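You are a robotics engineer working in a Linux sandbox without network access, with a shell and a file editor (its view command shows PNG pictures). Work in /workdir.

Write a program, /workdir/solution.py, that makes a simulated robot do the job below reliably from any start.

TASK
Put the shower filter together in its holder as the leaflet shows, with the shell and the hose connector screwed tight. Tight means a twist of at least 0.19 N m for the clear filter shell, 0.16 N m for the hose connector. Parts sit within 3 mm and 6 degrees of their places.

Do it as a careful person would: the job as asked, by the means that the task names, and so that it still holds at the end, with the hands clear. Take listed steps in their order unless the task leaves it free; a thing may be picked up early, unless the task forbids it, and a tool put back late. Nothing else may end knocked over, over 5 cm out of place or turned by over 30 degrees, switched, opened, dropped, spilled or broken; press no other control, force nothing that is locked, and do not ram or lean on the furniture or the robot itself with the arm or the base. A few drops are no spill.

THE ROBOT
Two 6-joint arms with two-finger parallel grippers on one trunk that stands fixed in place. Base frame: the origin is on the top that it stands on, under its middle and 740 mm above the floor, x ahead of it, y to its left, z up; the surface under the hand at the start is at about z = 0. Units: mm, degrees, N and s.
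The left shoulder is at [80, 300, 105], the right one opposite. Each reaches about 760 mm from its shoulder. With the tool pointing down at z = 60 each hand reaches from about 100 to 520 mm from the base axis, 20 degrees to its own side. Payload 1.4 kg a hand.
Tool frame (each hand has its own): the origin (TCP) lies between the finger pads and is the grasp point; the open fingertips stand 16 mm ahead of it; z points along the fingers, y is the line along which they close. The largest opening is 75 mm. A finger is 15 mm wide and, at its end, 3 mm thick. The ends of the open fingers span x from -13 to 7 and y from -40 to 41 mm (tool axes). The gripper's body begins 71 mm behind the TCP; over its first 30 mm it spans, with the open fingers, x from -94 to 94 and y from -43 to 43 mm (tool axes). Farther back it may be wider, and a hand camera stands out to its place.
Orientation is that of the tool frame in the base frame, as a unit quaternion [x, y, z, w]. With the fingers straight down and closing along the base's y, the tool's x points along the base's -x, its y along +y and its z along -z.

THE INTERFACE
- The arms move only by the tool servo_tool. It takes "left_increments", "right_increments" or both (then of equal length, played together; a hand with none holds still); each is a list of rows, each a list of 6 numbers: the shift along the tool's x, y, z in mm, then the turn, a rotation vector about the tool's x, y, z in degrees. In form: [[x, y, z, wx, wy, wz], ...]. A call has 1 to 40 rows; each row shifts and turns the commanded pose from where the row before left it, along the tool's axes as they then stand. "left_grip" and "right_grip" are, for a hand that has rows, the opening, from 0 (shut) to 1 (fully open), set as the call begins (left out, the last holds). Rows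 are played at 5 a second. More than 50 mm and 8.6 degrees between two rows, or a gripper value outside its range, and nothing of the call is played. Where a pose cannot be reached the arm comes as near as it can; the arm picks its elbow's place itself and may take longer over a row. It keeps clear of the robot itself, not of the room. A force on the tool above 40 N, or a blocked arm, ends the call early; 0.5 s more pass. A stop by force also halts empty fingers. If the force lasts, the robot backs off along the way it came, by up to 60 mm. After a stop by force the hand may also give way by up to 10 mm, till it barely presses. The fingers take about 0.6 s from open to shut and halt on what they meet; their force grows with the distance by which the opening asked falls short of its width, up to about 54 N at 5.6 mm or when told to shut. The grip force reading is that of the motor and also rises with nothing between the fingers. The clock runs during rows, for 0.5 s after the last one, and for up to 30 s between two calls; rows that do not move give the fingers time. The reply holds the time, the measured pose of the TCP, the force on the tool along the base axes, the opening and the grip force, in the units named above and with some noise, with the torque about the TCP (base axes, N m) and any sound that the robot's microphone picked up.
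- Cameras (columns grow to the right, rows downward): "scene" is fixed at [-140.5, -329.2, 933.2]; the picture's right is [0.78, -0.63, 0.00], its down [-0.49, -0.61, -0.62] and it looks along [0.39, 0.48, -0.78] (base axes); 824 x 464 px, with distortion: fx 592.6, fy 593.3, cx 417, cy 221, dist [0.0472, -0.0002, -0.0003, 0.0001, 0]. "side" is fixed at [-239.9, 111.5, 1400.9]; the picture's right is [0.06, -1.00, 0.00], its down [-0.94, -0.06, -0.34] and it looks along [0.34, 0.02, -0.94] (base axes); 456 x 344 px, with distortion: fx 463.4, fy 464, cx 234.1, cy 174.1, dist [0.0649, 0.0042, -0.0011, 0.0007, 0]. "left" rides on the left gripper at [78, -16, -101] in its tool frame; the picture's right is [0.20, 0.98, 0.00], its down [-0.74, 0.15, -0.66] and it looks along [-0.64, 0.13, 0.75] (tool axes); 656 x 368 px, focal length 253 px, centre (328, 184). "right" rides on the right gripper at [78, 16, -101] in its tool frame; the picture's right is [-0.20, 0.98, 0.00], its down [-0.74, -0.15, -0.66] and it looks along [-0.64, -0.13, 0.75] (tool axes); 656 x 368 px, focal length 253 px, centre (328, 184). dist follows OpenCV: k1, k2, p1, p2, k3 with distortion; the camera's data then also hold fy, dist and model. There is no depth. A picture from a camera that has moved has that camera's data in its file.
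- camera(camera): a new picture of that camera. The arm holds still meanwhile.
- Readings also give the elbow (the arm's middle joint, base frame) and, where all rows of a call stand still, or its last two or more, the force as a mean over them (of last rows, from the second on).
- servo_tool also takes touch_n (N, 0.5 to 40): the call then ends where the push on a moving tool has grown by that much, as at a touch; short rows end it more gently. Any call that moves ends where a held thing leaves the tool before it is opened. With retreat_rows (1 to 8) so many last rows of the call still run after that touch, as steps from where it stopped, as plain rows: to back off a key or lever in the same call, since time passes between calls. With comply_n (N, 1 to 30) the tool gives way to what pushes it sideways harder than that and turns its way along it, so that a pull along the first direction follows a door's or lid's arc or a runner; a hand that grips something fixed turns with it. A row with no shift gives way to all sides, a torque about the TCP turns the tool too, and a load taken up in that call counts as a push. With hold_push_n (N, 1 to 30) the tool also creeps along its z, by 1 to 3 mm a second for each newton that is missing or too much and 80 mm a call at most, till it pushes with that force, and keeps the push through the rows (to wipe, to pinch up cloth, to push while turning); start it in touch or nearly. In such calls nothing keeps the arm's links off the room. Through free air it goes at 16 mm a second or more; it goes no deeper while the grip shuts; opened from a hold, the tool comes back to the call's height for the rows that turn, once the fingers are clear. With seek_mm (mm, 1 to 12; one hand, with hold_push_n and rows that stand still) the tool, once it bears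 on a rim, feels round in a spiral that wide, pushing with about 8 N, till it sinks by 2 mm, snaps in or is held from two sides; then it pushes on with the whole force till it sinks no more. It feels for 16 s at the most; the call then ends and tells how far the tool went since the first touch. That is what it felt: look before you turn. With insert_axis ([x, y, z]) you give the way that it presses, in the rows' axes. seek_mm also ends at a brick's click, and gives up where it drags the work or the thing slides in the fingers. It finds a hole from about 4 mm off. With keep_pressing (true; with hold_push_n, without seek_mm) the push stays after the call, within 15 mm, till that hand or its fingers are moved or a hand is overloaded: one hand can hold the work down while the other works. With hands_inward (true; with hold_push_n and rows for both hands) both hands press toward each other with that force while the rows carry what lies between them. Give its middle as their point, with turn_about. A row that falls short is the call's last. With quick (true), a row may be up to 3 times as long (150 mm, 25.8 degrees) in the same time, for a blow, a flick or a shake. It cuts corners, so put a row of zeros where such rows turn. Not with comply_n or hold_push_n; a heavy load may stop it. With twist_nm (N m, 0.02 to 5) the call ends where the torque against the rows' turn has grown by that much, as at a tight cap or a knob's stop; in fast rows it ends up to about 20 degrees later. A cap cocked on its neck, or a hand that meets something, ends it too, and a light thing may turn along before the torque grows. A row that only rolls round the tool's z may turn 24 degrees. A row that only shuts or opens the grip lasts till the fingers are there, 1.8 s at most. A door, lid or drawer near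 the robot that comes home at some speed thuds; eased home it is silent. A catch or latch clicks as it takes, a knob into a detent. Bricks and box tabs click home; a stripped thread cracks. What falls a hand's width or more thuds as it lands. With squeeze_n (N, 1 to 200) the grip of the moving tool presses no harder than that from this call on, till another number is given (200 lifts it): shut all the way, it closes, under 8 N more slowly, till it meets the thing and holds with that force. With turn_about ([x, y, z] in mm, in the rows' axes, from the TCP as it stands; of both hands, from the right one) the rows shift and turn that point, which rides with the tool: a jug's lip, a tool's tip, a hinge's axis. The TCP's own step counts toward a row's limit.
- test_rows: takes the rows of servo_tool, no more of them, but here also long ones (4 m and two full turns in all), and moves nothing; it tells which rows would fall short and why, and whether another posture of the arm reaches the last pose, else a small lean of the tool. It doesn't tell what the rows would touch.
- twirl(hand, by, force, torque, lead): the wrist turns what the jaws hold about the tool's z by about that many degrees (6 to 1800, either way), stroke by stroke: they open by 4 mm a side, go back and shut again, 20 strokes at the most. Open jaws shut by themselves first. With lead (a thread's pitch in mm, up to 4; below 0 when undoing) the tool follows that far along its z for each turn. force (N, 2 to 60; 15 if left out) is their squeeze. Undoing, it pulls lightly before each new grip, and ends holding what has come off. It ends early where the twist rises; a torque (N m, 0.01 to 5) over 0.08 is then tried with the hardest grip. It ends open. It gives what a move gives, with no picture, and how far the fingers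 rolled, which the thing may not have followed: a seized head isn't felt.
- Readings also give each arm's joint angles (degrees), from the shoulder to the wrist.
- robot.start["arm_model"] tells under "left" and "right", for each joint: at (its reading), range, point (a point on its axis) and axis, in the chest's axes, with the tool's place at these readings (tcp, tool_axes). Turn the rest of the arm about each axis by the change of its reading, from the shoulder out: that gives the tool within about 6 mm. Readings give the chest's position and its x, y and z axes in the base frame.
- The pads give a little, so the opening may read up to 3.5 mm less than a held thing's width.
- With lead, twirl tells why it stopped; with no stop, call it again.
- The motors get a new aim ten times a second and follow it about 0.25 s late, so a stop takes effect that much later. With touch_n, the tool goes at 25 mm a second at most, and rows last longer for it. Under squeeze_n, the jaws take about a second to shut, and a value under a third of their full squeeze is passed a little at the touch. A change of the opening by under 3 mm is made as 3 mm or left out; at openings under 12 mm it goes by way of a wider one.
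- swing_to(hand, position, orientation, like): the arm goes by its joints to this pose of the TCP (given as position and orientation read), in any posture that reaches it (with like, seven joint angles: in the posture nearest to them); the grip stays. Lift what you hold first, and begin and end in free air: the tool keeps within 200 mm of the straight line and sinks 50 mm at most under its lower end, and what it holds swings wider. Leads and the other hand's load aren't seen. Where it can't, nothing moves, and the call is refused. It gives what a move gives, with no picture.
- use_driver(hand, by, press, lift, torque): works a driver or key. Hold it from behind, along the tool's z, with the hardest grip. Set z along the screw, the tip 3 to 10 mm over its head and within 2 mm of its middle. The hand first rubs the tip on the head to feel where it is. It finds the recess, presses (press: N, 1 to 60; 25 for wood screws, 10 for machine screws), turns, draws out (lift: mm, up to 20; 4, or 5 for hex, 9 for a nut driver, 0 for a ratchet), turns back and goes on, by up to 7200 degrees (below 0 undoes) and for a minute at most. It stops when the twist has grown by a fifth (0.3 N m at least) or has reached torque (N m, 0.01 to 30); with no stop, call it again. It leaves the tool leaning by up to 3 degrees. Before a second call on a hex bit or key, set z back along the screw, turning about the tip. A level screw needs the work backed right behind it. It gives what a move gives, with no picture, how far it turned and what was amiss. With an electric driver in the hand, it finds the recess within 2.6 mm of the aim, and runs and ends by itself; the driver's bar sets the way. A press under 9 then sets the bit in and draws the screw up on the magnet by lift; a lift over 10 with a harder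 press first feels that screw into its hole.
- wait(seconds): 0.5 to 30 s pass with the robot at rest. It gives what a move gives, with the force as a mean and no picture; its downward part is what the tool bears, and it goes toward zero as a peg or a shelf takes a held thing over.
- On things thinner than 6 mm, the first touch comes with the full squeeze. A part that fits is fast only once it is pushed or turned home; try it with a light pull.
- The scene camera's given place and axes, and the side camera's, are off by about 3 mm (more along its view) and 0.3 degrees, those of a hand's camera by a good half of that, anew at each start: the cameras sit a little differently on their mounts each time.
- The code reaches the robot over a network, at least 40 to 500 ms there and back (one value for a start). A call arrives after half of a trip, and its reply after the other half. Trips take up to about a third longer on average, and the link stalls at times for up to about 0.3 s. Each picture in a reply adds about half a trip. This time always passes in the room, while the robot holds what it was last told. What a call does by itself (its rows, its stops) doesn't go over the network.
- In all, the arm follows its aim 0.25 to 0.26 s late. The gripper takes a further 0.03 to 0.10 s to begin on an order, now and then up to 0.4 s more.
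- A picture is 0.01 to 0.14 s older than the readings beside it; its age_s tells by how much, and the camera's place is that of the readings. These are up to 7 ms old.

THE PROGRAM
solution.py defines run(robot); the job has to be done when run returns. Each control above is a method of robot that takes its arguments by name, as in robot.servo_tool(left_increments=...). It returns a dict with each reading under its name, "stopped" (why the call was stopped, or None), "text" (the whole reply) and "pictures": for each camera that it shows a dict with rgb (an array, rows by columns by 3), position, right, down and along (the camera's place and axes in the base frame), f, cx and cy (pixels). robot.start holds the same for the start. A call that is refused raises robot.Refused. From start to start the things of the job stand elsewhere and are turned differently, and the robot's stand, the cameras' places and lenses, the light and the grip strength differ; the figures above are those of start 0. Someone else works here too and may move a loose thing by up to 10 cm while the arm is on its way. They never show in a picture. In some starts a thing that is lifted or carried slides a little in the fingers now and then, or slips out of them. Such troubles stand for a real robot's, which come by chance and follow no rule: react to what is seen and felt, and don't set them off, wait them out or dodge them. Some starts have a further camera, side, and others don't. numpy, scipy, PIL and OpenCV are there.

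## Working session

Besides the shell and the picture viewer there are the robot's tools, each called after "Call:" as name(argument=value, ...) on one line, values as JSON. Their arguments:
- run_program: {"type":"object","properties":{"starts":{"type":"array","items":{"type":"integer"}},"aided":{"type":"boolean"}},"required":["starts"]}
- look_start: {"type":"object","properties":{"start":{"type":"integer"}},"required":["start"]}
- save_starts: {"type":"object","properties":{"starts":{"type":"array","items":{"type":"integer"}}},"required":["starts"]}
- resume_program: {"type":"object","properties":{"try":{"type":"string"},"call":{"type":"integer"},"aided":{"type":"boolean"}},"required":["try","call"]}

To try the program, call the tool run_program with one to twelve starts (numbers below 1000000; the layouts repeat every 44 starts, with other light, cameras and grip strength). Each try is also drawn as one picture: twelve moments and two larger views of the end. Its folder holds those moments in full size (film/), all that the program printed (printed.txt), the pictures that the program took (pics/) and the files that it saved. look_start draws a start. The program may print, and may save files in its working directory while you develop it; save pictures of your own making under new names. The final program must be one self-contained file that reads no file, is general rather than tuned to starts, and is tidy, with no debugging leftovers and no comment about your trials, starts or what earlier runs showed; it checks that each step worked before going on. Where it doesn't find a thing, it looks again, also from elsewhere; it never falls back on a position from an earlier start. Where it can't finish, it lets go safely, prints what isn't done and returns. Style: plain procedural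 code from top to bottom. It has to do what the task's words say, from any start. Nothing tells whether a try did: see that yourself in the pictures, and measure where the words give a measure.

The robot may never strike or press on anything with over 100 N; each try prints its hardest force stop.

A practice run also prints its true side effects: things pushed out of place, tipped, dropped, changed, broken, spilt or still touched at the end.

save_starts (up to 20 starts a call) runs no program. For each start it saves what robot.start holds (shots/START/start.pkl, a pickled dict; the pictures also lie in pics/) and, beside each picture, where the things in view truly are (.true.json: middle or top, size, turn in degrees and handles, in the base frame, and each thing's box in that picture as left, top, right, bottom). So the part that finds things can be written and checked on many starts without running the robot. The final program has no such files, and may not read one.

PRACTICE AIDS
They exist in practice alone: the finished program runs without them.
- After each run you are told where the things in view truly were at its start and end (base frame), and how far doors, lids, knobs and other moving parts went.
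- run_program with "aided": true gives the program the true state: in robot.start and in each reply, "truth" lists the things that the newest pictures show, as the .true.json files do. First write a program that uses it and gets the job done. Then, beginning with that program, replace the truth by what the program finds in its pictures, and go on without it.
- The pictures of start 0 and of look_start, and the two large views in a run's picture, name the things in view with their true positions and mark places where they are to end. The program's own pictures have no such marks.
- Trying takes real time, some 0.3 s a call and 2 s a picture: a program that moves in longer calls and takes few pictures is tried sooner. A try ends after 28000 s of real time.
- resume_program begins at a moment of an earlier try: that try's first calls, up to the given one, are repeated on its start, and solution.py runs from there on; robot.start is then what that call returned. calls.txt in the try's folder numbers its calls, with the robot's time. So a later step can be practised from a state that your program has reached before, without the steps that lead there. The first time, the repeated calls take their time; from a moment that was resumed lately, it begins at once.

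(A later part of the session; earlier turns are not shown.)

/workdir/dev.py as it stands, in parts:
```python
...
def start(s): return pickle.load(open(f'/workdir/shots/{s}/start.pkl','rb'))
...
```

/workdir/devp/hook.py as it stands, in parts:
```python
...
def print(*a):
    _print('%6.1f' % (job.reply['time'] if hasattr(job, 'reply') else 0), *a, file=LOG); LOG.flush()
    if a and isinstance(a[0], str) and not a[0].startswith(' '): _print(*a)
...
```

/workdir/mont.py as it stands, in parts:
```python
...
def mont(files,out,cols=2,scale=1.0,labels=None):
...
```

Call:
run_program(starts=[500059,500060,500061,500062,500063,500064,500065,500066,500067,500068], aided=false)

```text
start 500059: the program ran to its end; ended at 1113 s after 495 calls; force stops 0; side effects: none; picture: runs/046_start500059/film.png
truly, at the start (base frame, mm): filter strainer middle [288.0, 137.0, 14.0], turned 82.0 degrees; carbon core middle [309.0, 332.0, 38.0], turned -131.0 degrees; pleated sleeve middle [229.0, -85.0, 38.0], turned 79.0 degrees; clear filter shell middle [269.0, 227.0, 29.0], turned -157.0 degrees; hose connector middle [337.0, -146.0, 18.0], turned -13.0 degrees; leaflet middle [548.0, 147.0, 133.0], turned -86.0 degrees
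truly, at the end (base frame, mm): filter strainer middle [252.0, 41.0, 64.0], turned 45.0 degrees; carbon core middle [253.0, 41.0, 93.0], turned 177.0 degrees; pleated sleeve middle [253.0, 40.0, 93.0], turned 97.0 degrees; clear filter shell middle [252.0, 40.0, 101.0], turned 163.0 degrees; hose connector middle [252.0, 40.0, 158.0], turned 35.0 degrees
The filter is together and screwed tight.

start 500060: the program ran to its end; ended at 970 s after 380 calls; force stops 0; side effects: none; picture: runs/046_start500060/film.png
truly, at the start (base frame, mm): filter strainer middle [359.0, 153.0, 14.0], turned -155.0 degrees; carbon core middle [296.0, 243.0, 38.0], turned 176.0 degrees; pleated sleeve middle [206.0, 249.0, 38.0], turned -72.0 degrees; clear filter shell middle [288.0, 506.0, 29.0], turned -24.0 degrees; hose connector middle [245.0, -168.0, 18.0], turned -60.0 degrees; leaflet middle [518.0, 42.0, 133.0], turned -88.0 degrees
truly, at the end (base frame, mm): filter strainer middle [253.0, 140.0, 64.0], turned -135.0 degrees; carbon core middle [252.0, 139.0, 93.0], turned 137.0 degrees; pleated sleeve middle [252.0, 138.0, 93.0], turned -134.0 degrees; clear filter shell middle [252.0, 140.0, 101.0], turned 140.0 degrees; hose connector middle [252.0, 140.0, 158.0], turned 0.0 degrees
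The filter is together and screwed tight.

start 500061: the program ran to its end; ended at 1222 s after 459 calls; force stops 0; side effects: none; picture: runs/046_start500061/film.png
truly, at the start (base frame, mm): filter strainer middle [224.0, -382.0, 14.0], turned 20.0 degrees; carbon core middle [209.0, 67.0, 38.0], turned -58.0 degrees; pleated sleeve middle [361.0, -359.0, 38.0], turned 137.0 degrees; clear filter shell middle [152.0, -99.0, 29.0], turned -158.0 degrees; hose connector middle [418.0, -282.0, 18.0], turned -124.0 degrees; leaflet middle [605.0, -121.0, 133.0], turned -100.0 degrees
truly, at the end (base frame, mm): pleated sleeve middle [303.0, -160.0, 93.0], turned 178.0 degrees; clear filter shell middle [302.0, -160.0, 101.0], turned 4.0 degrees; hose connector middle [302.0, -160.0, 158.0], turned -69.0 degrees
Trouble: the strainer has moved
Trouble: stopped in row 15 (right hand): the held thing left the tool; the commanded pose is now the measured one
Trouble: stopped in row 6 (right hand): the held thing left the tool; the commanded pose is now the measured one
The filter is together and screwed tight.

start 500062: the program ran to its end; ended at 1238 s after 469 calls; force stops 0; side effects: none; picture: runs/046_start500062/film.png
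truly, at the start (base frame, mm): filter strainer middle [216.0, -373.0, 14.0], turned 1.0 degrees; carbon core middle [306.0, -123.0, 38.0], turned -140.0 degrees; pleated sleeve middle [298.0, -263.0, 38.0], turned 92.0 degrees; clear filter shell middle [263.0, 100.0, 29.0], turned 141.0 degrees; hose connector middle [43.0, -108.0, 18.0], turned -85.0 degrees; leaflet middle [501.0, -48.0, 133.0], turned -85.0 degrees
truly, at the end (base frame, mm): filter strainer middle [253.0, -10.0, 64.0], turned 91.0 degrees; carbon core middle [253.0, -10.0, 93.0], turned -102.0 degrees; pleated sleeve middle [253.0, -10.0, 93.0], turned 138.0 degrees; clear filter shell middle [252.0, -10.0, 101.0], turned 74.0 degrees; hose connector middle [252.0, -10.0, 158.0], turned -56.0 degrees
Trouble: stopped in row 11 (right hand): the held thing left the tool; the commanded pose is now the measured one
The filter is together and screwed tight.

start 500063: the program ran to its end; ended at 983 s after 379 calls; force stops 0; side effects: none; picture: runs/046_start500063/film.png
truly, at the start (base frame, mm): filter strainer middle [115.0, -189.0, 14.0], turned 133.0 degrees; carbon core middle [358.0, 189.0, 38.0], turned 177.0 degrees; pleated sleeve middle [354.0, -188.0, 38.0], turned 168.0 degrees; clear filter shell middle [385.0, 51.0, 29.0], turned -96.0 degrees; hose connector middle [278.0, 54.0, 18.0], turned 123.0 degrees; leaflet middle [625.0, -75.0, 133.0], turned -93.0 degrees
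truly, at the end (base frame, mm): carbon core middle [302.0, -60.0, 93.0], turned 135.0 degrees; pleated sleeve middle [302.0, -60.0, 93.0], turned -165.0 degrees; clear filter shell middle [302.0, -60.0, 101.0], turned 142.0 degrees; hose connector middle [302.0, -60.0, 158.0], turned 130.0 degrees
Trouble: stopped in row 5 (left hand): the held thing left the tool; the commanded pose is now the measured one
The filter is together and screwed tight.

start 500064: the program ran to its end; ended at 1016 s after 439 calls; force stops 0; side effects: none; picture: runs/046_start500064/film.png
truly, at the start (base frame, mm): filter strainer middle [35.0, -95.0, 14.0], turned 144.0 degrees; carbon core middle [339.0, 107.0, 38.0], turned -159.0 degrees; pleated sleeve middle [146.0, -131.0, 38.0], turned 24.0 degrees; clear filter shell middle [433.0, -39.0, 29.0], turned -27.0 degrees; hose connector middle [290.0, -94.0, 18.0], turned -59.0 degrees; leaflet middle [622.0, 40.0, 133.0], turned -95.0 degrees
truly, at the end (base frame, mm): filter strainer middle [301.0, -10.0, 64.0], turned -157.0 degrees; carbon core middle [301.0, -10.0, 93.0], turned 174.0 degrees; pleated sleeve middle [302.0, -11.0, 93.0], turned 54.0 degrees; clear filter shell middle [302.0, -10.0, 101.0], turned -49.0 degrees; hose connector middle [302.0, -10.0, 158.0], turned -78.0 degrees
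The filter is together and screwed tight.

start 500065: the program ran to its end; ended at 1177 s after 437 calls; force stops 0; side effects: none; picture: runs/046_start500065/film.png
truly, at the start (base frame, mm): filter strainer middle [135.0, 18.0, 14.0], turned -49.0 degrees; carbon core middle [132.0, 467.0, 38.0], turned -12.0 degrees; pleated sleeve middle [409.0, -30.0, 38.0], turned 152.0 degrees; clear filter shell middle [329.0, 365.0, 29.0], turned 149.0 degrees; hose connector middle [302.0, 135.0, 18.0], turned 121.0 degrees; leaflet middle [599.0, 138.0, 133.0], turned -79.0 degrees
truly, at the end (base frame, mm): filter strainer middle [301.0, 240.0, 64.0], turned 22.0 degrees; carbon core middle [302.0, 240.0, 93.0], turned -100.0 degrees; pleated sleeve middle [302.0, 240.0, 93.0], turned -179.0 degrees; clear filter shell middle [302.0, 240.0, 101.0], turned -180.0 degrees; hose connector middle [302.0, 240.0, 158.0], turned 168.0 degrees
The filter is together and screwed tight.

start 500066: the program ran to its end; ended at 986 s after 385 calls; force stops 0; side effects: none; picture: runs/046_start500066/film.png
truly, at the start (base frame, mm): filter strainer middle [274.0, 242.0, 14.0], turned -8.0 degrees; carbon core middle [489.0, 251.0, 38.0], turned -42.0 degrees; pleated sleeve middle [181.0, 46.0, 38.0], turned -80.0 degrees; clear filter shell middle [341.0, 85.0, 29.0], turned -68.0 degrees; hose connector middle [314.0, -87.0, 18.0], turned 6.0 degrees; leaflet middle [523.0, -93.0, 133.0], turned -90.0 degrees
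truly, at the end (base frame, mm): filter strainer middle [252.0, 39.0, 64.0], turned -45.0 degrees; carbon core middle [252.0, 40.0, 93.0], turned -92.0 degrees; pleated sleeve middle [252.0, 40.0, 93.0], turned -122.0 degrees; clear filter shell middle [252.0, 40.0, 101.0], turned 45.0 degrees; hose connector middle [252.0, 40.0, 158.0], turned 25.0 degrees
The filter is together and screwed tight.

start 500067: the program ran to its end; ended at 970 s after 391 calls; force stops 0; side effects: none; picture: runs/046_start500067/film.png
truly, at the start (base frame, mm): filter strainer middle [308.0, 63.0, 14.0], turned -76.0 degrees; carbon core middle [240.0, -56.0, 38.0], turned 114.0 degrees; pleated sleeve middle [196.0, -110.0, 38.0], turned -1.0 degrees; clear filter shell middle [293.0, 228.0, 29.0], turned -93.0 degrees; hose connector middle [134.0, -25.0, 18.0], turned -33.0 degrees; leaflet middle [493.0, 52.0, 133.0], turned -99.0 degrees
truly, at the end (base frame, mm): filter strainer middle [202.0, 89.0, 64.0], turned -90.0 degrees; carbon core middle [201.0, 89.0, 93.0], turned 131.0 degrees; pleated sleeve middle [201.0, 90.0, 93.0], turned 11.0 degrees; clear filter shell middle [202.0, 90.0, 101.0], turned 121.0 degrees; hose connector middle [202.0, 90.0, 158.0], turned 8.0 degrees
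The filter is together and screwed tight.

start 500068: the program ran to its end; ended at 1222 s after 478 calls; force stops 0; side effects: none; picture: runs/046_start500068/film.png
truly, at the start (base frame, mm): filter strainer middle [295.0, -396.0, 14.0], turned -29.0 degrees; carbon core middle [374.0, 81.0, 38.0], turned 138.0 degrees; pleated sleeve middle [204.0, -239.0, 38.0], turned -4.0 degrees; clear filter shell middle [389.0, 248.0, 29.0], turned 23.0 degrees; hose connector middle [408.0, -192.0, 18.0], turned 169.0 degrees; leaflet middle [606.0, 23.0, 133.0], turned -100.0 degrees
truly, at the end (base frame, mm): filter strainer middle [303.0, -10.0, 64.0], turned 46.0 degrees; carbon core middle [303.0, -10.0, 93.0], turned 119.0 degrees; pleated sleeve middle [303.0, -11.0, 93.0], turned 57.0 degrees; clear filter shell middle [302.0, -10.0, 101.0], turned -31.0 degrees; hose connector middle [302.0, -10.0, 158.0], turned -133.0 degrees
The filter is together and screwed tight.
```

Call:
run_program(starts=[500069,500070,500071,500072,500073,500074,500075,500076,500077,500078], aided=false)

```text
start 500069: the program ran to its end; ended at 936 s after 373 calls; force stops 0; side effects: none; picture: runs/047_start500069/film.png
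truly, at the start (base frame, mm): filter strainer middle [155.0, 211.0, 14.0], turned -99.0 degrees; carbon core middle [250.0, -80.0, 38.0], turned 106.0 degrees; pleated sleeve middle [346.0, 26.0, 38.0], turned -12.0 degrees; clear filter shell middle [367.0, 141.0, 29.0], turned 60.0 degrees; hose connector middle [410.0, -29.0, 18.0], turned 64.0 degrees; leaflet middle [560.0, 89.0, 133.0], turned -93.0 degrees
truly, at the end (base frame, mm): filter strainer middle [252.0, 40.0, 64.0], turned -146.0 degrees; carbon core middle [252.0, 40.0, 93.0], turned 117.0 degrees; pleated sleeve middle [251.0, 40.0, 93.0], turned 27.0 degrees; clear filter shell middle [252.0, 40.0, 101.0], turned 54.0 degrees; hose connector middle [252.0, 40.0, 158.0], turned 84.0 degrees
The filter is together and screwed tight.

start 500070: the program ran to its end; ended at 884 s after 344 calls; force stops 0; side effects: none; picture: runs/047_start500070/film.png
truly, at the start (base frame, mm): filter strainer middle [347.0, 33.0, 14.0], turned -145.0 degrees; carbon core middle [187.0, 48.0, 38.0], turned -60.0 degrees; pleated sleeve middle [301.0, -203.0, 38.0], turned -24.0 degrees; clear filter shell middle [387.0, 202.0, 29.0], turned -72.0 degrees; hose connector middle [292.0, -102.0, 18.0], turned -30.0 degrees; leaflet middle [585.0, 191.0, 133.0], turned -91.0 degrees
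truly, at the end (base frame, mm): filter strainer middle [302.0, 140.0, 64.0], turned -135.0 degrees; carbon core middle [303.0, 140.0, 93.0], turned -23.0 degrees; pleated sleeve middle [304.0, 140.0, 93.0], turned 7.0 degrees; clear filter shell middle [302.0, 140.0, 101.0], turned 140.0 degrees; hose connector middle [302.0, 140.0, 158.0], turned 21.0 degrees
The filter is together and screwed tight.

start 500071: the program ran to its end; ended at 1086 s after 401 calls; force stops 0; side effects: none; picture: runs/047_start500071/film.png
truly, at the start (base frame, mm): filter strainer middle [152.0, -116.0, 14.0], turned -66.0 degrees; carbon core middle [227.0, 224.0, 38.0], turned 62.0 degrees; pleated sleeve middle [372.0, -150.0, 38.0], turned 130.0 degrees; clear filter shell middle [319.0, 267.0, 29.0], turned 91.0 degrees; hose connector middle [37.0, -153.0, 18.0], turned -111.0 degrees; leaflet middle [563.0, -92.0, 133.0], turned -95.0 degrees
truly, at the end (base frame, mm): filter strainer middle [252.0, -9.0, 64.0], turned -67.0 degrees; carbon core middle [252.0, -9.0, 93.0], turned 13.0 degrees; pleated sleeve middle [253.0, -9.0, 93.0], turned 164.0 degrees; clear filter shell middle [252.0, -10.0, 101.0], turned 118.0 degrees; hose connector middle [252.0, -10.0, 158.0], turned -101.0 degrees
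The filter is together and screwed tight.

start 500072: the program ran to its end; ended at 1378 s after 481 calls; force stops 0; side effects: none; picture: runs/047_start500072/film.png
truly, at the start (base frame, mm): filter strainer middle [208.0, -233.0, 14.0], turned -100.0 degrees; carbon core middle [268.0, 397.0, 38.0], turned 143.0 degrees; pleated sleeve middle [96.0, 70.0, 38.0], turned -91.0 degrees; clear filter shell middle [140.0, 159.0, 29.0], turned -152.0 degrees; hose connector middle [150.0, -10.0, 18.0], turned -154.0 degrees; leaflet middle [552.0, 151.0, 133.0], turned -95.0 degrees
truly, at the end (base frame, mm): carbon core middle [252.0, 92.0, 93.0], turned 73.0 degrees; pleated sleeve middle [252.0, 92.0, 93.0], turned -63.0 degrees; clear filter shell middle [252.0, 90.0, 101.0], turned 93.0 degrees; hose connector middle [252.0, 90.0, 158.0], turned -100.0 degrees
Trouble: stopped in row 5 (left hand): the held thing left the tool; the commanded pose is now the measured one
Trouble: the left arm does not get any farther
Trouble: the left arm does not get any farther
Trouble: stopped in row 5 (left hand): the held thing left the tool; the commanded pose is now the measured one
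Trouble: stopped in row 5 (left hand): the held thing left the tool; the commanded pose is now the measured one
The filter is together and screwed tight.

start 500073: the program ran to its end; ended at 1272 s after 589 calls; force stops 0; side effects: none; picture: runs/047_start500073/film.png
truly, at the start (base frame, mm): filter strainer middle [315.0, -73.0, 14.0], turned -175.0 degrees; carbon core middle [337.0, 218.0, 38.0], turned -169.0 degrees; pleated sleeve middle [306.0, 126.0, 38.0], turned 47.0 degrees; clear filter shell middle [159.0, 37.0, 29.0], turned -140.0 degrees; hose connector middle [212.0, -160.0, 18.0], turned 175.0 degrees; leaflet middle [613.0, 93.0, 133.0], turned -80.0 degrees
truly, at the end (base frame, mm): filter strainer middle [301.0, 41.0, 64.0], turned 135.0 degrees; carbon core middle [302.0, 41.0, 93.0], turned 149.0 degrees; pleated sleeve middle [301.0, 40.0, 93.0], turned 86.0 degrees; clear filter shell middle [302.0, 40.0, 101.0], turned 51.0 degrees; hose connector middle [302.0, 40.0, 158.0], turned -142.0 degrees
Trouble: the shell has not come tight
The filter is together and screwed tight.

start 500074: the program ran to its end; ended at 1078 s after 420 calls; force stops 0; side effects: none; picture: runs/047_start500074/film.png
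truly, at the start (base frame, mm): filter strainer middle [269.0, -97.0, 14.0], turned -179.0 degrees; carbon core middle [424.0, -43.0, 38.0], turned -64.0 degrees; pleated sleeve middle [264.0, 190.0, 38.0], turned -59.0 degrees; clear filter shell middle [387.0, 95.0, 29.0], turned -99.0 degrees; hose connector middle [288.0, 123.0, 18.0], turned 98.0 degrees; leaflet middle [564.0, -54.0, 133.0], turned -91.0 degrees
truly, at the end (base frame, mm): filter strainer middle [302.0, 40.0, 64.0], turned -169.0 degrees; carbon core middle [302.0, 39.0, 93.0], turned -45.0 degrees; pleated sleeve middle [303.0, 39.0, 93.0], turned -78.0 degrees; clear filter shell middle [302.0, 40.0, 101.0], turned 137.0 degrees; hose connector middle [302.0, 40.0, 158.0], turned 170.0 degrees
The filter is together and screwed tight.

start 500075: the program ran to its end; ended at 967 s after 348 calls; force stops 0; side effects: none; picture: runs/047_start500075/film.png
truly, at the start (base frame, mm): filter strainer middle [312.0, -28.0, 14.0], turned -56.0 degrees; carbon core middle [362.0, 58.0, 38.0], turned -123.0 degrees; pleated sleeve middle [120.0, -471.0, 38.0], turned -163.0 degrees; clear filter shell middle [405.0, -122.0, 29.0], turned -14.0 degrees; hose connector middle [174.0, -164.0, 18.0], turned 157.0 degrees; leaflet middle [581.0, -249.0, 133.0], turned -91.0 degrees
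truly, at the end (base frame, mm): filter strainer middle [303.0, -159.0, 64.0], turned -90.0 degrees; carbon core middle [302.0, -160.0, 93.0], turned -135.0 degrees; pleated sleeve middle [302.0, -160.0, 93.0], turned -105.0 degrees; clear filter shell middle [302.0, -160.0, 101.0], turned -49.0 degrees; hose connector middle [302.0, -160.0, 158.0], turned -174.0 degrees
The filter is together and screwed tight.

start 500076: the program ran to its end; ended at 1077 s after 394 calls; force stops 0; side effects: none; picture: runs/047_start500076/film.png
truly, at the start (base frame, mm): filter strainer middle [383.0, -168.0, 14.0], turned 146.0 degrees; carbon core middle [237.0, 24.0, 38.0], turned -43.0 degrees; pleated sleeve middle [450.0, 130.0, 38.0], turned -131.0 degrees; clear filter shell middle [348.0, 209.0, 29.0], turned 159.0 degrees; hose connector middle [246.0, -76.0, 18.0], turned -114.0 degrees; leaflet middle [622.0, 145.0, 133.0], turned -95.0 degrees
truly, at the end (base frame, mm): filter strainer middle [303.0, 39.0, 64.0], turned 177.0 degrees; carbon core middle [302.0, 40.0, 93.0], turned -81.0 degrees; pleated sleeve middle [302.0, 40.0, 93.0], turned -158.0 degrees; clear filter shell middle [302.0, 40.0, 101.0], turned -158.0 degrees; hose connector middle [302.0, 40.0, 158.0], turned -73.0 degrees
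The filter is together and screwed tight.

start 500077: the program ran to its end; ended at 1247 s after 529 calls; force stops 0; side effects: none; picture: runs/047_start500077/film.png
truly, at the start (base frame, mm): filter strainer middle [371.0, -177.0, 14.0], turned -75.0 degrees; carbon core middle [416.0, 100.0, 38.0], turned -123.0 degrees; pleated sleeve middle [331.0, 56.0, 38.0], turned -60.0 degrees; clear filter shell middle [293.0, 188.0, 29.0], turned -106.0 degrees; hose connector middle [152.0, -141.0, 18.0], turned -148.0 degrees; leaflet middle [622.0, -22.0, 133.0], turned -81.0 degrees
truly, at the end (base frame, mm): carbon core middle [303.0, -60.0, 93.0], turned -158.0 degrees; pleated sleeve middle [304.0, -60.0, 93.0], turned -69.0 degrees; clear filter shell middle [302.0, -60.0, 101.0], turned -30.0 degrees; hose connector middle [302.0, -60.0, 158.0], turned -102.0 degrees
Trouble: stopped in row 5 (left hand): the held thing left the tool; the commanded pose is now the measured one
The filter is together and screwed tight.

start 500078: the program ran to its end; ended at 1070 s after 442 calls; force stops 0; side effects: none; picture: runs/047_start500078/film.png
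truly, at the start (base frame, mm): filter strainer middle [173.0, 101.0, 14.0], turned 177.0 degrees; carbon core middle [382.0, 59.0, 38.0], turned -114.0 degrees; pleated sleeve middle [270.0, -225.0, 38.0], turned 166.0 degrees; clear filter shell middle [326.0, 296.0, 29.0], turned 104.0 degrees; hose connector middle [212.0, -150.0, 18.0], turned 73.0 degrees; leaflet middle [573.0, 54.0, 133.0], turned -89.0 degrees
truly, at the end (base frame, mm): filter strainer middle [252.0, -10.0, 64.0], turned 83.0 degrees; carbon core middle [252.0, -11.0, 93.0], turned -127.0 degrees; pleated sleeve middle [251.0, -12.0, 93.0], turned 173.0 degrees; clear filter shell middle [252.0, -10.0, 101.0], turned 123.0 degrees; hose connector middle [252.0, -10.0, 158.0], turned 81.0 degrees
Trouble: stopped in row 6 (right hand): the held thing left the tool; the commanded pose is now the measured one
The filter is together and screwed tight.
```

```bash
cd /workdir; for s in 046_start500061 046_start500063 047_start500072 047_start500077 047_start500073; do echo $s; ls runs/$s/pics | grep png | sed 's/.png//' | tr '\n' ' '; echo; done; grep -v servo_tool runs/047_start500073/calls.txt | tail -42 | tr '\n' ';'
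python3 - <<'E'
from env import *
import cv2,glob
b=[sorted(glob.glob('runs/04[267]_start%d/pics/*.png'%s))[-1] for s in range(500047,500079)]
mont([cv2.resize(cv2.imread(n),(369,207)) for n in b],'v/b.png',4,labels=[n[14:].replace('/pics','') for n in b])
E
```

```text
046_start500061
000_left 000_right 000_scene 000_side 004_scene 005_side 008_right 011_right 014_right 017_right 022_left 025_left 028_left 030_left 036_right 041_left 044_left 048_right 051_right 053_right 056_right 058_right 061_right 064_right 068_right 071_right 073_right 078_right 084_right 090_right 092_scene 093_side 095_right 098_right 102_right 105_right 108_right 111_right 121_right 132_right 138_right 145_right 148_right 152_right 158_right 162_right 164_right 170_right 173_right 181_right 183_right 185_right 189_right 193_right 195_right 205_right 212_right 217_right 224_right 228_left 233_left 237_left 241_left 245_left 254_right 257_right 260_right 264_right 266_right 272_right 278_right 286_right 294_right 350_right 352_right 354_right 358_right 363_right 369_right 371_scene 372_side 374_right 378_right 382_right 389_right 392_right 398_right 401_right 405_right 409_right 412_right 419_right 422_right 425_right 433_right 435_right 438_right 447_right 514_right 
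046_start500063
000_left 000_right 000_scene 000_side 004_scene 005_side 008_right 011_right 014_right 016_right 021_left 023_left 026_left 028_left 033_right 038_left 041_left 043_left 048_right 051_right 053_right 056_right 059_right 064_right 074_right 076_right 087_right 094_right 098_left 102_left 106_left 111_left 114_left 125_left 133_left 137_right 140_right 145_right 150_right 152_right 159_right 161_right 166_right 169_right 176_right 180_left 183_left 186_left 191_left 194_left 201_left 204_left 207_left 210_left 218_right 220_scene 221_side 224_left 230_right 238_right 248_right 250_right 252_right 256_right 260_right 264_right 272_right 325_right 327_right 330_right 335_right 340_right 343_right 353_right 357_right 366_right 427_right 
047_start500072
000_left 000_right 000_scene 000_side 004_scene 005_side 008_left 011_left 014_left 017_left 022_right 025_right 028_right 031_right 036_left 041_right 045_left 049_left 051_left 055_right 058_right 060_right 063_right 067_right 072_right 075_right 087_right 097_right 099_right 108_right 112_left 114_left 117_left 121_left 123_left 135_left 137_left 145_left 147_left 150_left 153_left 158_left 160_left 162_left 164_left 170_left 177_left 179_left 182_left 185_left 190_left 195_left 198_scene 199_side 201_left 206_left 213_left 215_left 217_left 224_left 226_left 229_left 233_left 240_left 244_left 250_left 255_left 260_left 265_left 270_left 273_scene 274_side 276_left 279_left 282_left 285_left 287_left 294_left 297_left 300_left 304_left 310_left 312_scene 313_side 315_left 318_left 323_left 326_left 330_left 336_left 339_left 343_left 347_left 350_left 353_left 356_left 361_left 364_left 373_left 424_left 426_left 429_left 432_left 436_left 438_left 443_left 452_left 455_left 464_left 536_left 
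047_start500077
000_left 000_right 000_scene 000_side 004_scene 005_side 008_right 011_right 014_right 016_right 021_left 023_left 026_left 028_left 033_right 038_left 041_left 043_left 046_left 050_right 053_right 055_right 060_right 065_right 070_right 073_right 085_right 095_right 106_right 112_right 116_left 120_left 124_left 129_left 132_left 143_left 147_left 157_left 163_left 172_left 176_right 181_right 185_right 194_right 196_right 201_right 204_right 209_right 215_right 221_right 225_left 229_left 232_left 239_left 242_left 249_left 252_left 255_left 265_left 272_right 274_scene 275_side 278_left 281_left 288_left 298_left 300_left 310_right 317_right 324_right 332_right 336_right 342_right 344_right 348_right 354_right 357_right 361_right 366_right 370_right 380_right 383_right 387_right 395_right 462_right 464_right 468_right 471_right 475_right 477_right 488_right 497_right 500_right 502_right 511_right 581_right 
047_start500073
000_left 000_right 000_scene 000_side 004_scene 005_side 008_left 010_left 013_left 015_left 020_right 023_right 026_right 028_right 033_left 038_right 042_left 045_left 047_left 051_right 054_right 057_right 060_right 065_right 077_right 079_right 082_right 092_right 103_right 113_right 127_right 131_right 138_right 142_left 145_left 149_left 155_left 157_left 165_left 168_left 172_left 180_left 182_left 186_left 189_left 195_left 198_left 200_left 202_left 207_left 209_left 216_left 218_left 220_left 224_left 229_left 234_left 240_left 242_left 246_left 250_left 252_left 257_left 262_left 272_left 281_left 293_right 483_right 487_left 494_right 519_right 524_left 528_left 531_left 535_left 537_left 548_left 557_left 560_left 563_left 573_left 643_left 
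182 408.8 s camera;184 412.5 s camera;186 418.9 s camera;189 423.4 s camera;194 431.0 s camera;198 452.2 s camera;204 465.9 s camera;206 470.1 s camera;209 474.5 s camera;213 480.4 s camera;215 486.8 s camera;220 495.8 s camera;224 503.9 s camera;234 522.0 s camera;242 536.7 s camera;253 569.3 s camera;260 581.0 s swing_to;299 657.6 s swing_to;333 716.0 s swing_to;361 752.6 s swing_to;392 795.3 s swing_to;430 872.0 s swing_to;435 881.0 s camera;437 891.2 s swing_to;439 896.7 s camera;441 903.2 s swing_to;445 914.4 s camera;456 934.2 s swing_to;470 955.1 s camera;472 965.2 s swing_to;474 973.4 s camera;478 981.4 s camera;481 985.5 s camera;485 991.2 s camera;487 996.9 s camera;497 1016.1 s camera;506 1032.8 s camera;509 1037.4 s camera;512 1042.0 s camera;522 1066.9 s camera;570 1234.7 s swing_to;588 1265.1 s camera;
```

View /workdir/v/b.png

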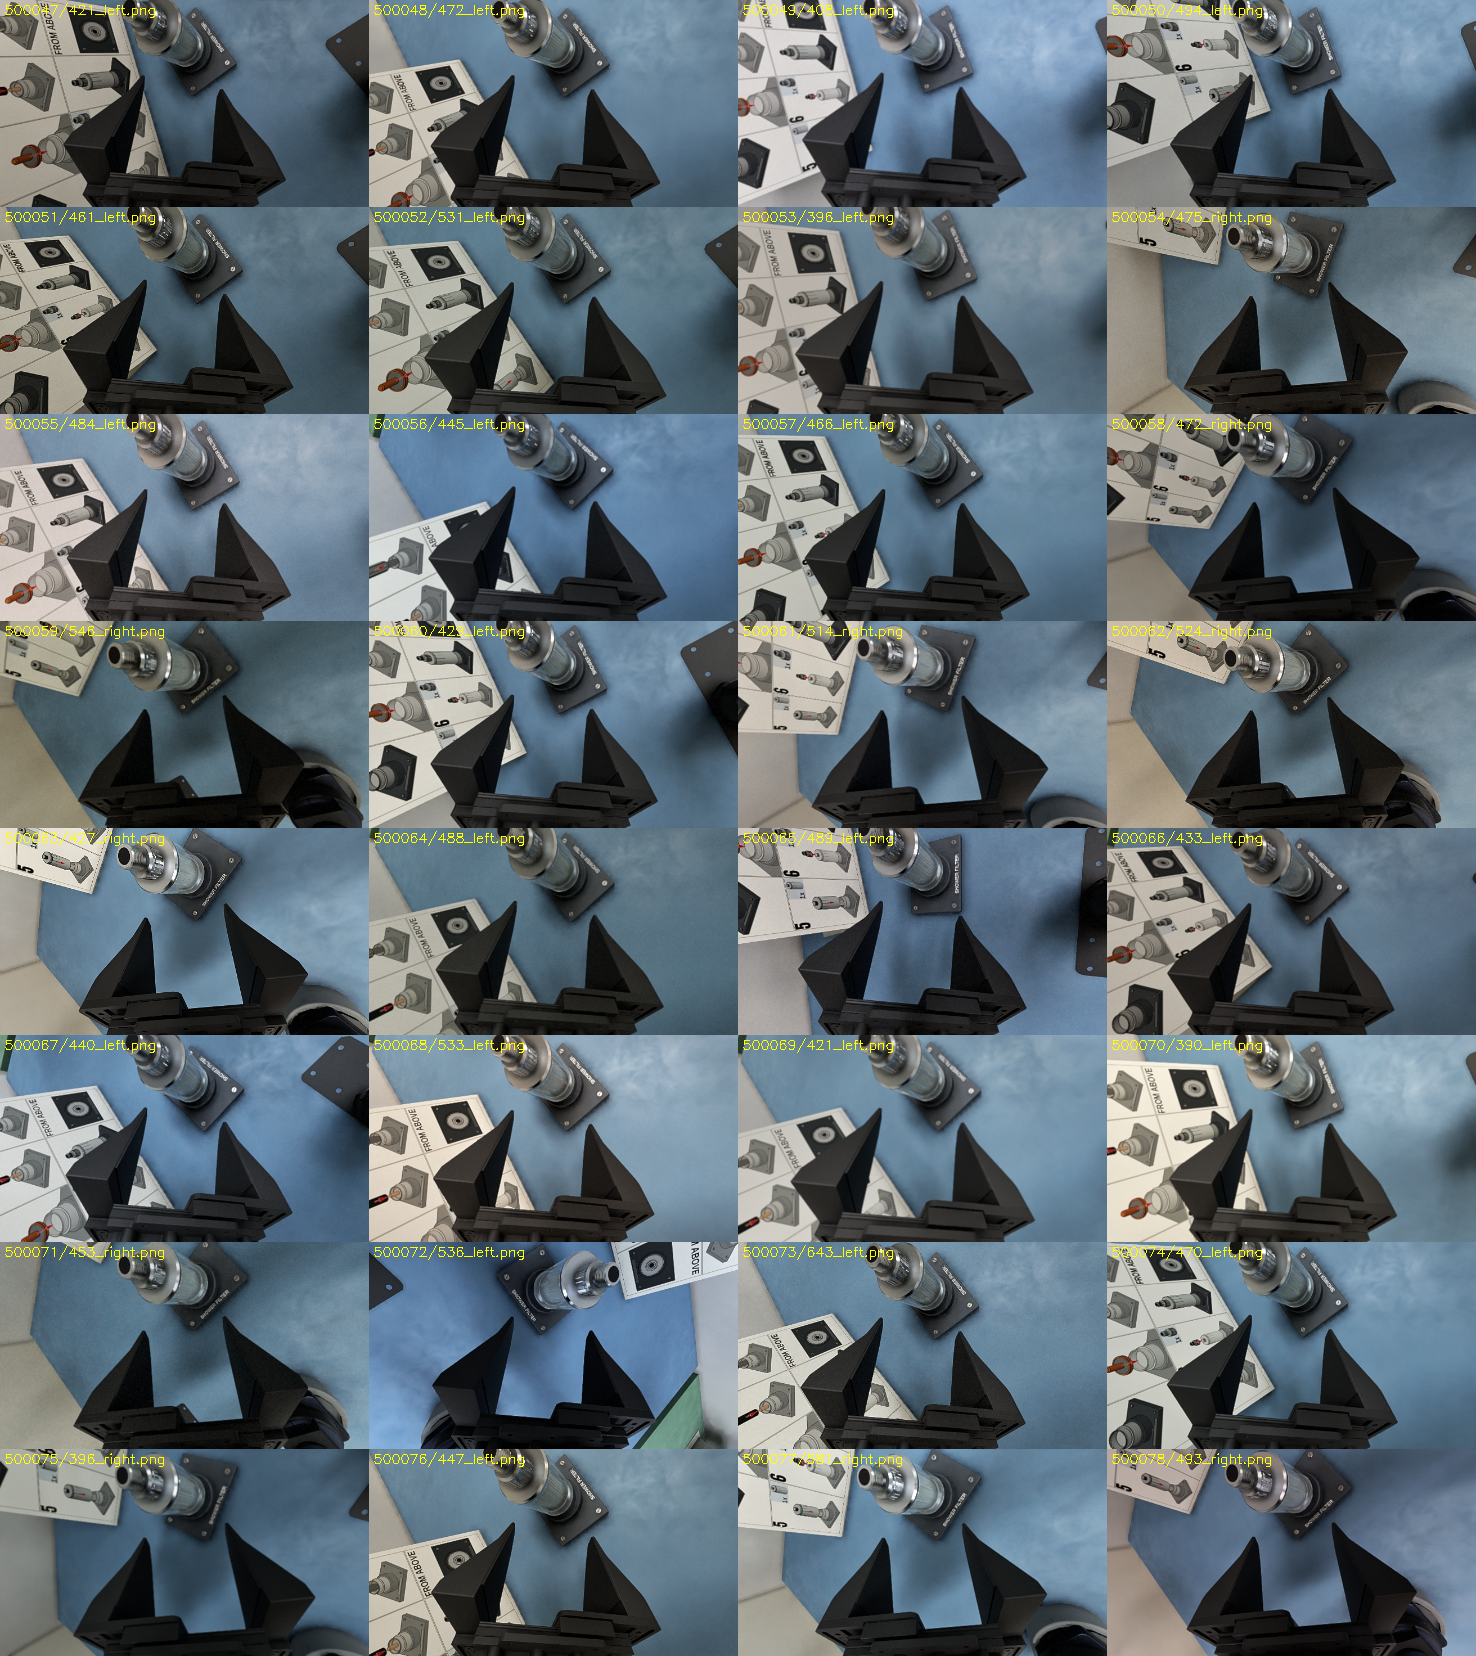

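```bash
cd /workdir && sed -n '296,335p;441,471p' runs/047_start500073/calls.txt | tr '\n' ';'; python3 - <<'E'
from env import *
import cv2,glob
a=['046_start500061/pics/%s_right'%n for n in ['145','181','224']]+['046_start500063/pics/%s'%n for n in ['094_right','133_left','176_right']]+['047_start500072/pics/%s'%n for n in ['108_right','145_left','177_left']]+['047_start500077/pics/%s'%n for n in ['112_right','172_left','221_right']]
mont([cv2.resize(cv2.imread('runs/%s.png'%n),(492,276)) for n in a],'v/a.png',3,labels=[n[9:].replace('/pics','') for n in a])
E
```

```text
296 654.2 s servo_tool;297 655.4 s servo_tool;298 656.8 s servo_tool;299 657.6 s swing_to;300 659.0 s servo_tool;301 660.4 s servo_tool;302 662.3 s servo_tool;303 663.5 s servo_tool;304 664.9 s servo_tool;305 666.1 s servo_tool;306 667.3 s servo_tool;307 668.5 s servo_tool;308 669.7 s servo_tool;309 670.9 s servo_tool;310 672.1 s servo_tool;311 673.3 s servo_tool;312 674.5 s servo_tool;313 675.8 s servo_tool;314 677.0 s servo_tool;315 678.2 s servo_tool;316 679.4 s servo_tool;317 680.6 s servo_tool;318 681.8 s servo_tool;319 683.0 s servo_tool;320 684.2 s servo_tool;321 685.5 s servo_tool;322 686.7 s servo_tool;323 688.1 s servo_tool;324 690.7 s servo_tool;325 692.5 s servo_tool;326 702.7 s servo_tool;327 704.1 s servo_tool;328 709.4 s servo_tool;329 710.8 s servo_tool;330 712.6 s servo_tool;331 713.8 s servo_tool;332 715.2 s servo_tool;333 716.0 s swing_to;334 717.4 s servo_tool;335 719.2 s servo_tool;441 903.2 s swing_to;442 910.2 s servo_tool;443 912.3 s servo_tool;444 914.3 s servo_tool;445 914.4 s camera;446 917.0 s servo_tool;447 919.0 s servo_tool;448 921.1 s servo_tool;449 923.1 s servo_tool;450 925.1 s servo_tool;451 927.1 s servo_tool;452 929.1 s servo_tool;453 930.9 s servo_tool;454 932.0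 s servo_tool;455 933.4 s servo_tool;456 934.2 s swing_to;457 935.7 s servo_tool;458 937.5 s servo_tool;459 938.8 s servo_tool;460 940.0 s servo_tool;461 941.2 s servo_tool;462 942.4 s servo_tool;463 943.6 s servo_tool;464 944.8 s servo_tool;465 946.0 s servo_tool;466 947.4 s servo_tool;467 948.4 s servo_tool;468 950.9 s servo_tool;469 955.0 s servo_tool;470 955.1 s camera;471 964.4 s servo_tool;
```

View /workdir/v/a.png

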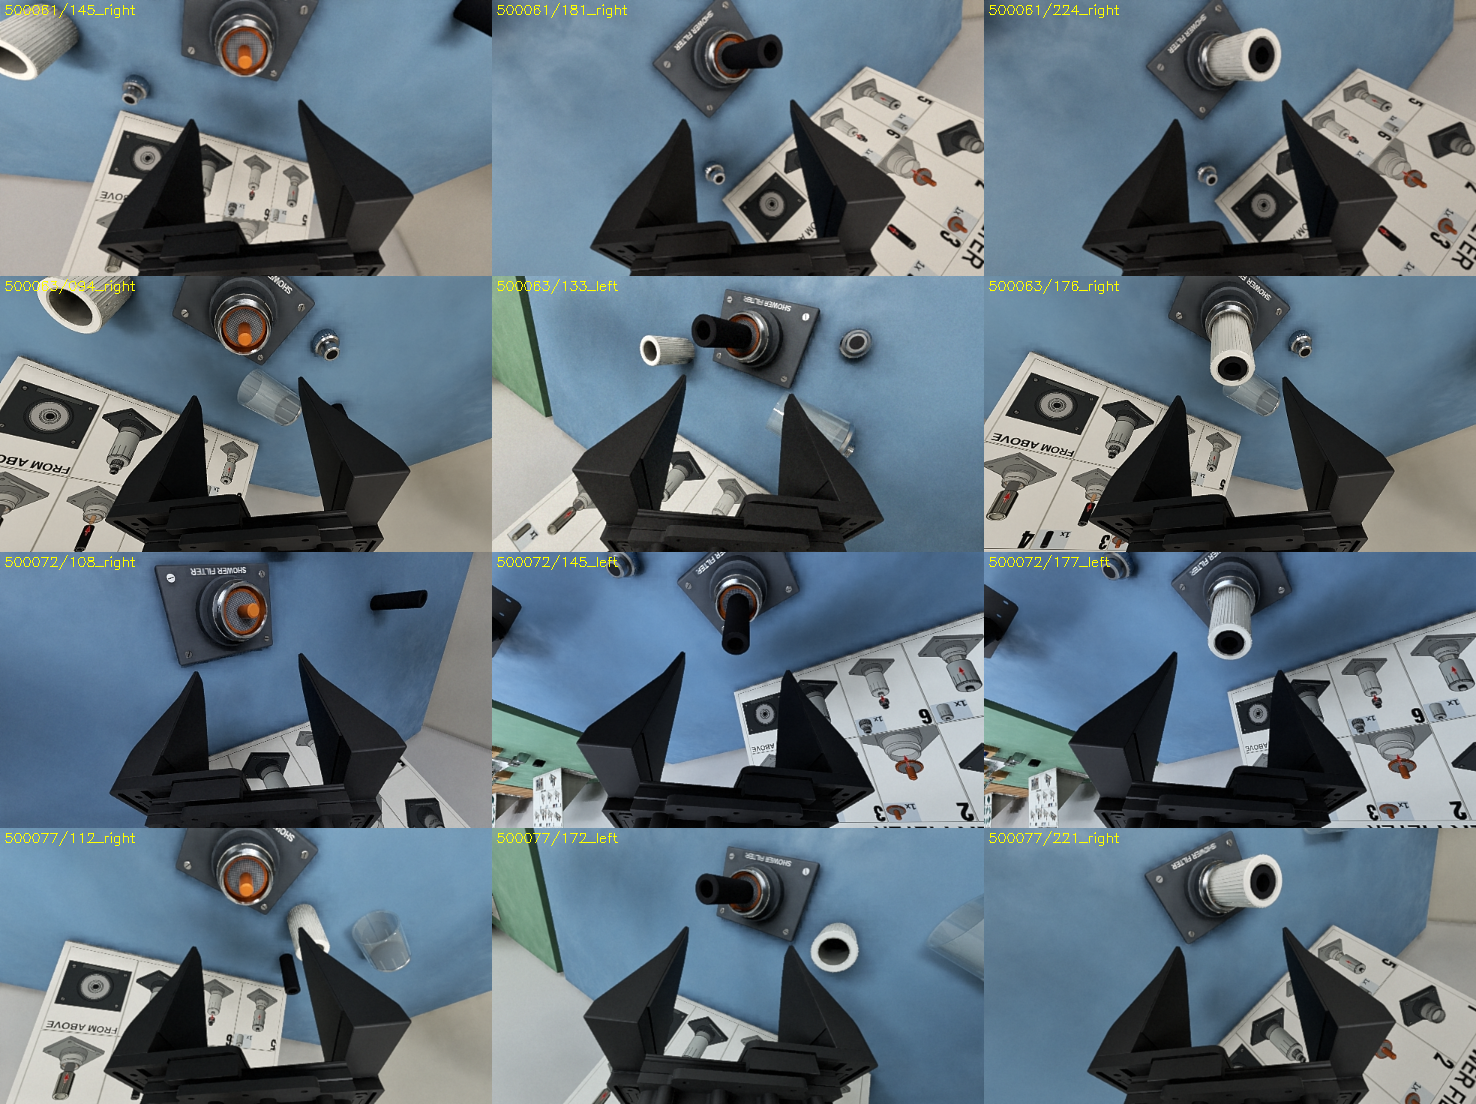

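```bash
cd /workdir && cat > solution.py <<'E'
def run(robot):
    print("\n".join(l for l in robot.start["text"].split("\n") if not l.startswith(("left", "chest"))))
E
```

```text
(no output)
```

Call:
resume_program(try="047_start500073", call=322)

```text
start 500073: the program ran to its end; ended at 687 s after 0 calls; force stops 0; side effects: sf shell is still touched; picture: runs/048_start500073/film.png
truly, at the start (base frame, mm): filter strainer middle [315.0, -73.0, 14.0], turned -175.0 degrees; carbon core middle [337.0, 218.0, 38.0], turned -169.0 degrees; pleated sleeve middle [306.0, 126.0, 38.0], turned 47.0 degrees; clear filter shell middle [159.0, 37.0, 29.0], turned -140.0 degrees; hose connector middle [212.0, -160.0, 18.0], turned 175.0 degrees; leaflet middle [613.0, 93.0, 133.0], turned -80.0 degrees
truly, at the end (base frame, mm): filter strainer middle [301.0, 41.0, 64.0], turned 135.0 degrees; carbon core middle [302.0, 41.0, 93.0], turned 149.0 degrees; pleated sleeve middle [301.0, 40.0, 93.0], turned 86.0 degrees; clear filter shell middle [302.0, 40.0, 106.0], turned -70.0 degrees; hose connector middle [212.0, -160.0, 18.0], turned 175.0 degrees; leaflet middle [613.0, 93.0, 133.0], turned -80.0 degrees
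time: 686.7
right_position: [292.0, 53.5, 127.3]
right_orientation: [0.703, -0.7, -0.073, -0.103]
right_contact_force: [2.7, 0.0, 0.9]
right_mean force: [3.51, 0.27, 0.49]
right_ft_torque: [0.0, 0.6, 0.07]
right_grip_width: 57.6
right_finger_force: 52.3
right_joint angles: [57.7, 30.5, 0.0, 64.5, 71.7, 84.4, -32.0]
right_elbow: [142.1, -170.1, 332.8]
right joints allow a turn about the tool's z of: [150.0, -90.0]
```

Call:
resume_program(try="047_start500073", call=465)

```text
start 500073: the program ran to its end; ended at 946 s after 0 calls; force stops 0; side effects: sf shell is still touched; picture: runs/049_start500073/film.png
truly, at the start (base frame, mm): filter strainer middle [315.0, -73.0, 14.0], turned -175.0 degrees; carbon core middle [337.0, 218.0, 38.0], turned -169.0 degrees; pleated sleeve middle [306.0, 126.0, 38.0], turned 47.0 degrees; clear filter shell middle [159.0, 37.0, 29.0], turned -140.0 degrees; hose connector middle [212.0, -160.0, 18.0], turned 175.0 degrees; leaflet middle [613.0, 93.0, 133.0], turned -80.0 degrees
truly, at the end (base frame, mm): pleated sleeve middle [301.0, 40.0, 93.0], turned 86.0 degrees; clear filter shell middle [302.0, 40.0, 101.0], turned 51.0 degrees; hose connector middle [212.0, -160.0, 18.0], turned 175.0 degrees; leaflet middle [613.0, 93.0, 133.0], turned -80.0 degrees
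time: 946.0
right_position: [295.7, 51.9, 124.0]
right_orientation: [0.853, -0.51, -0.071, -0.085]
right_contact_force: [3.9, 4.0, 3.6]
right_mean force: [4.63, 4.2, 3.78]
right_ft_torque: [-0.65, 0.75, 0.52]
right_grip_width: 57.8
right_finger_force: 52.3
right_joint angles: [58.0, 30.7, 0.0, 64.8, 74.9, 81.6, -59.5]
right_elbow: [142.1, -169.1, 331.8]
right joints allow a turn about the tool's z of: [180.0, -60.0]
```

```bash
cd /workdir && cp solution_041.py solution.py && md5sum solution.py runs/047_start500073/solution.py
```

```text
35ce2aa41405d34b66a920ad69cdb66b  solution.py
35ce2aa41405d34b66a920ad69cdb66b  runs/047_start500073/solution.py
```

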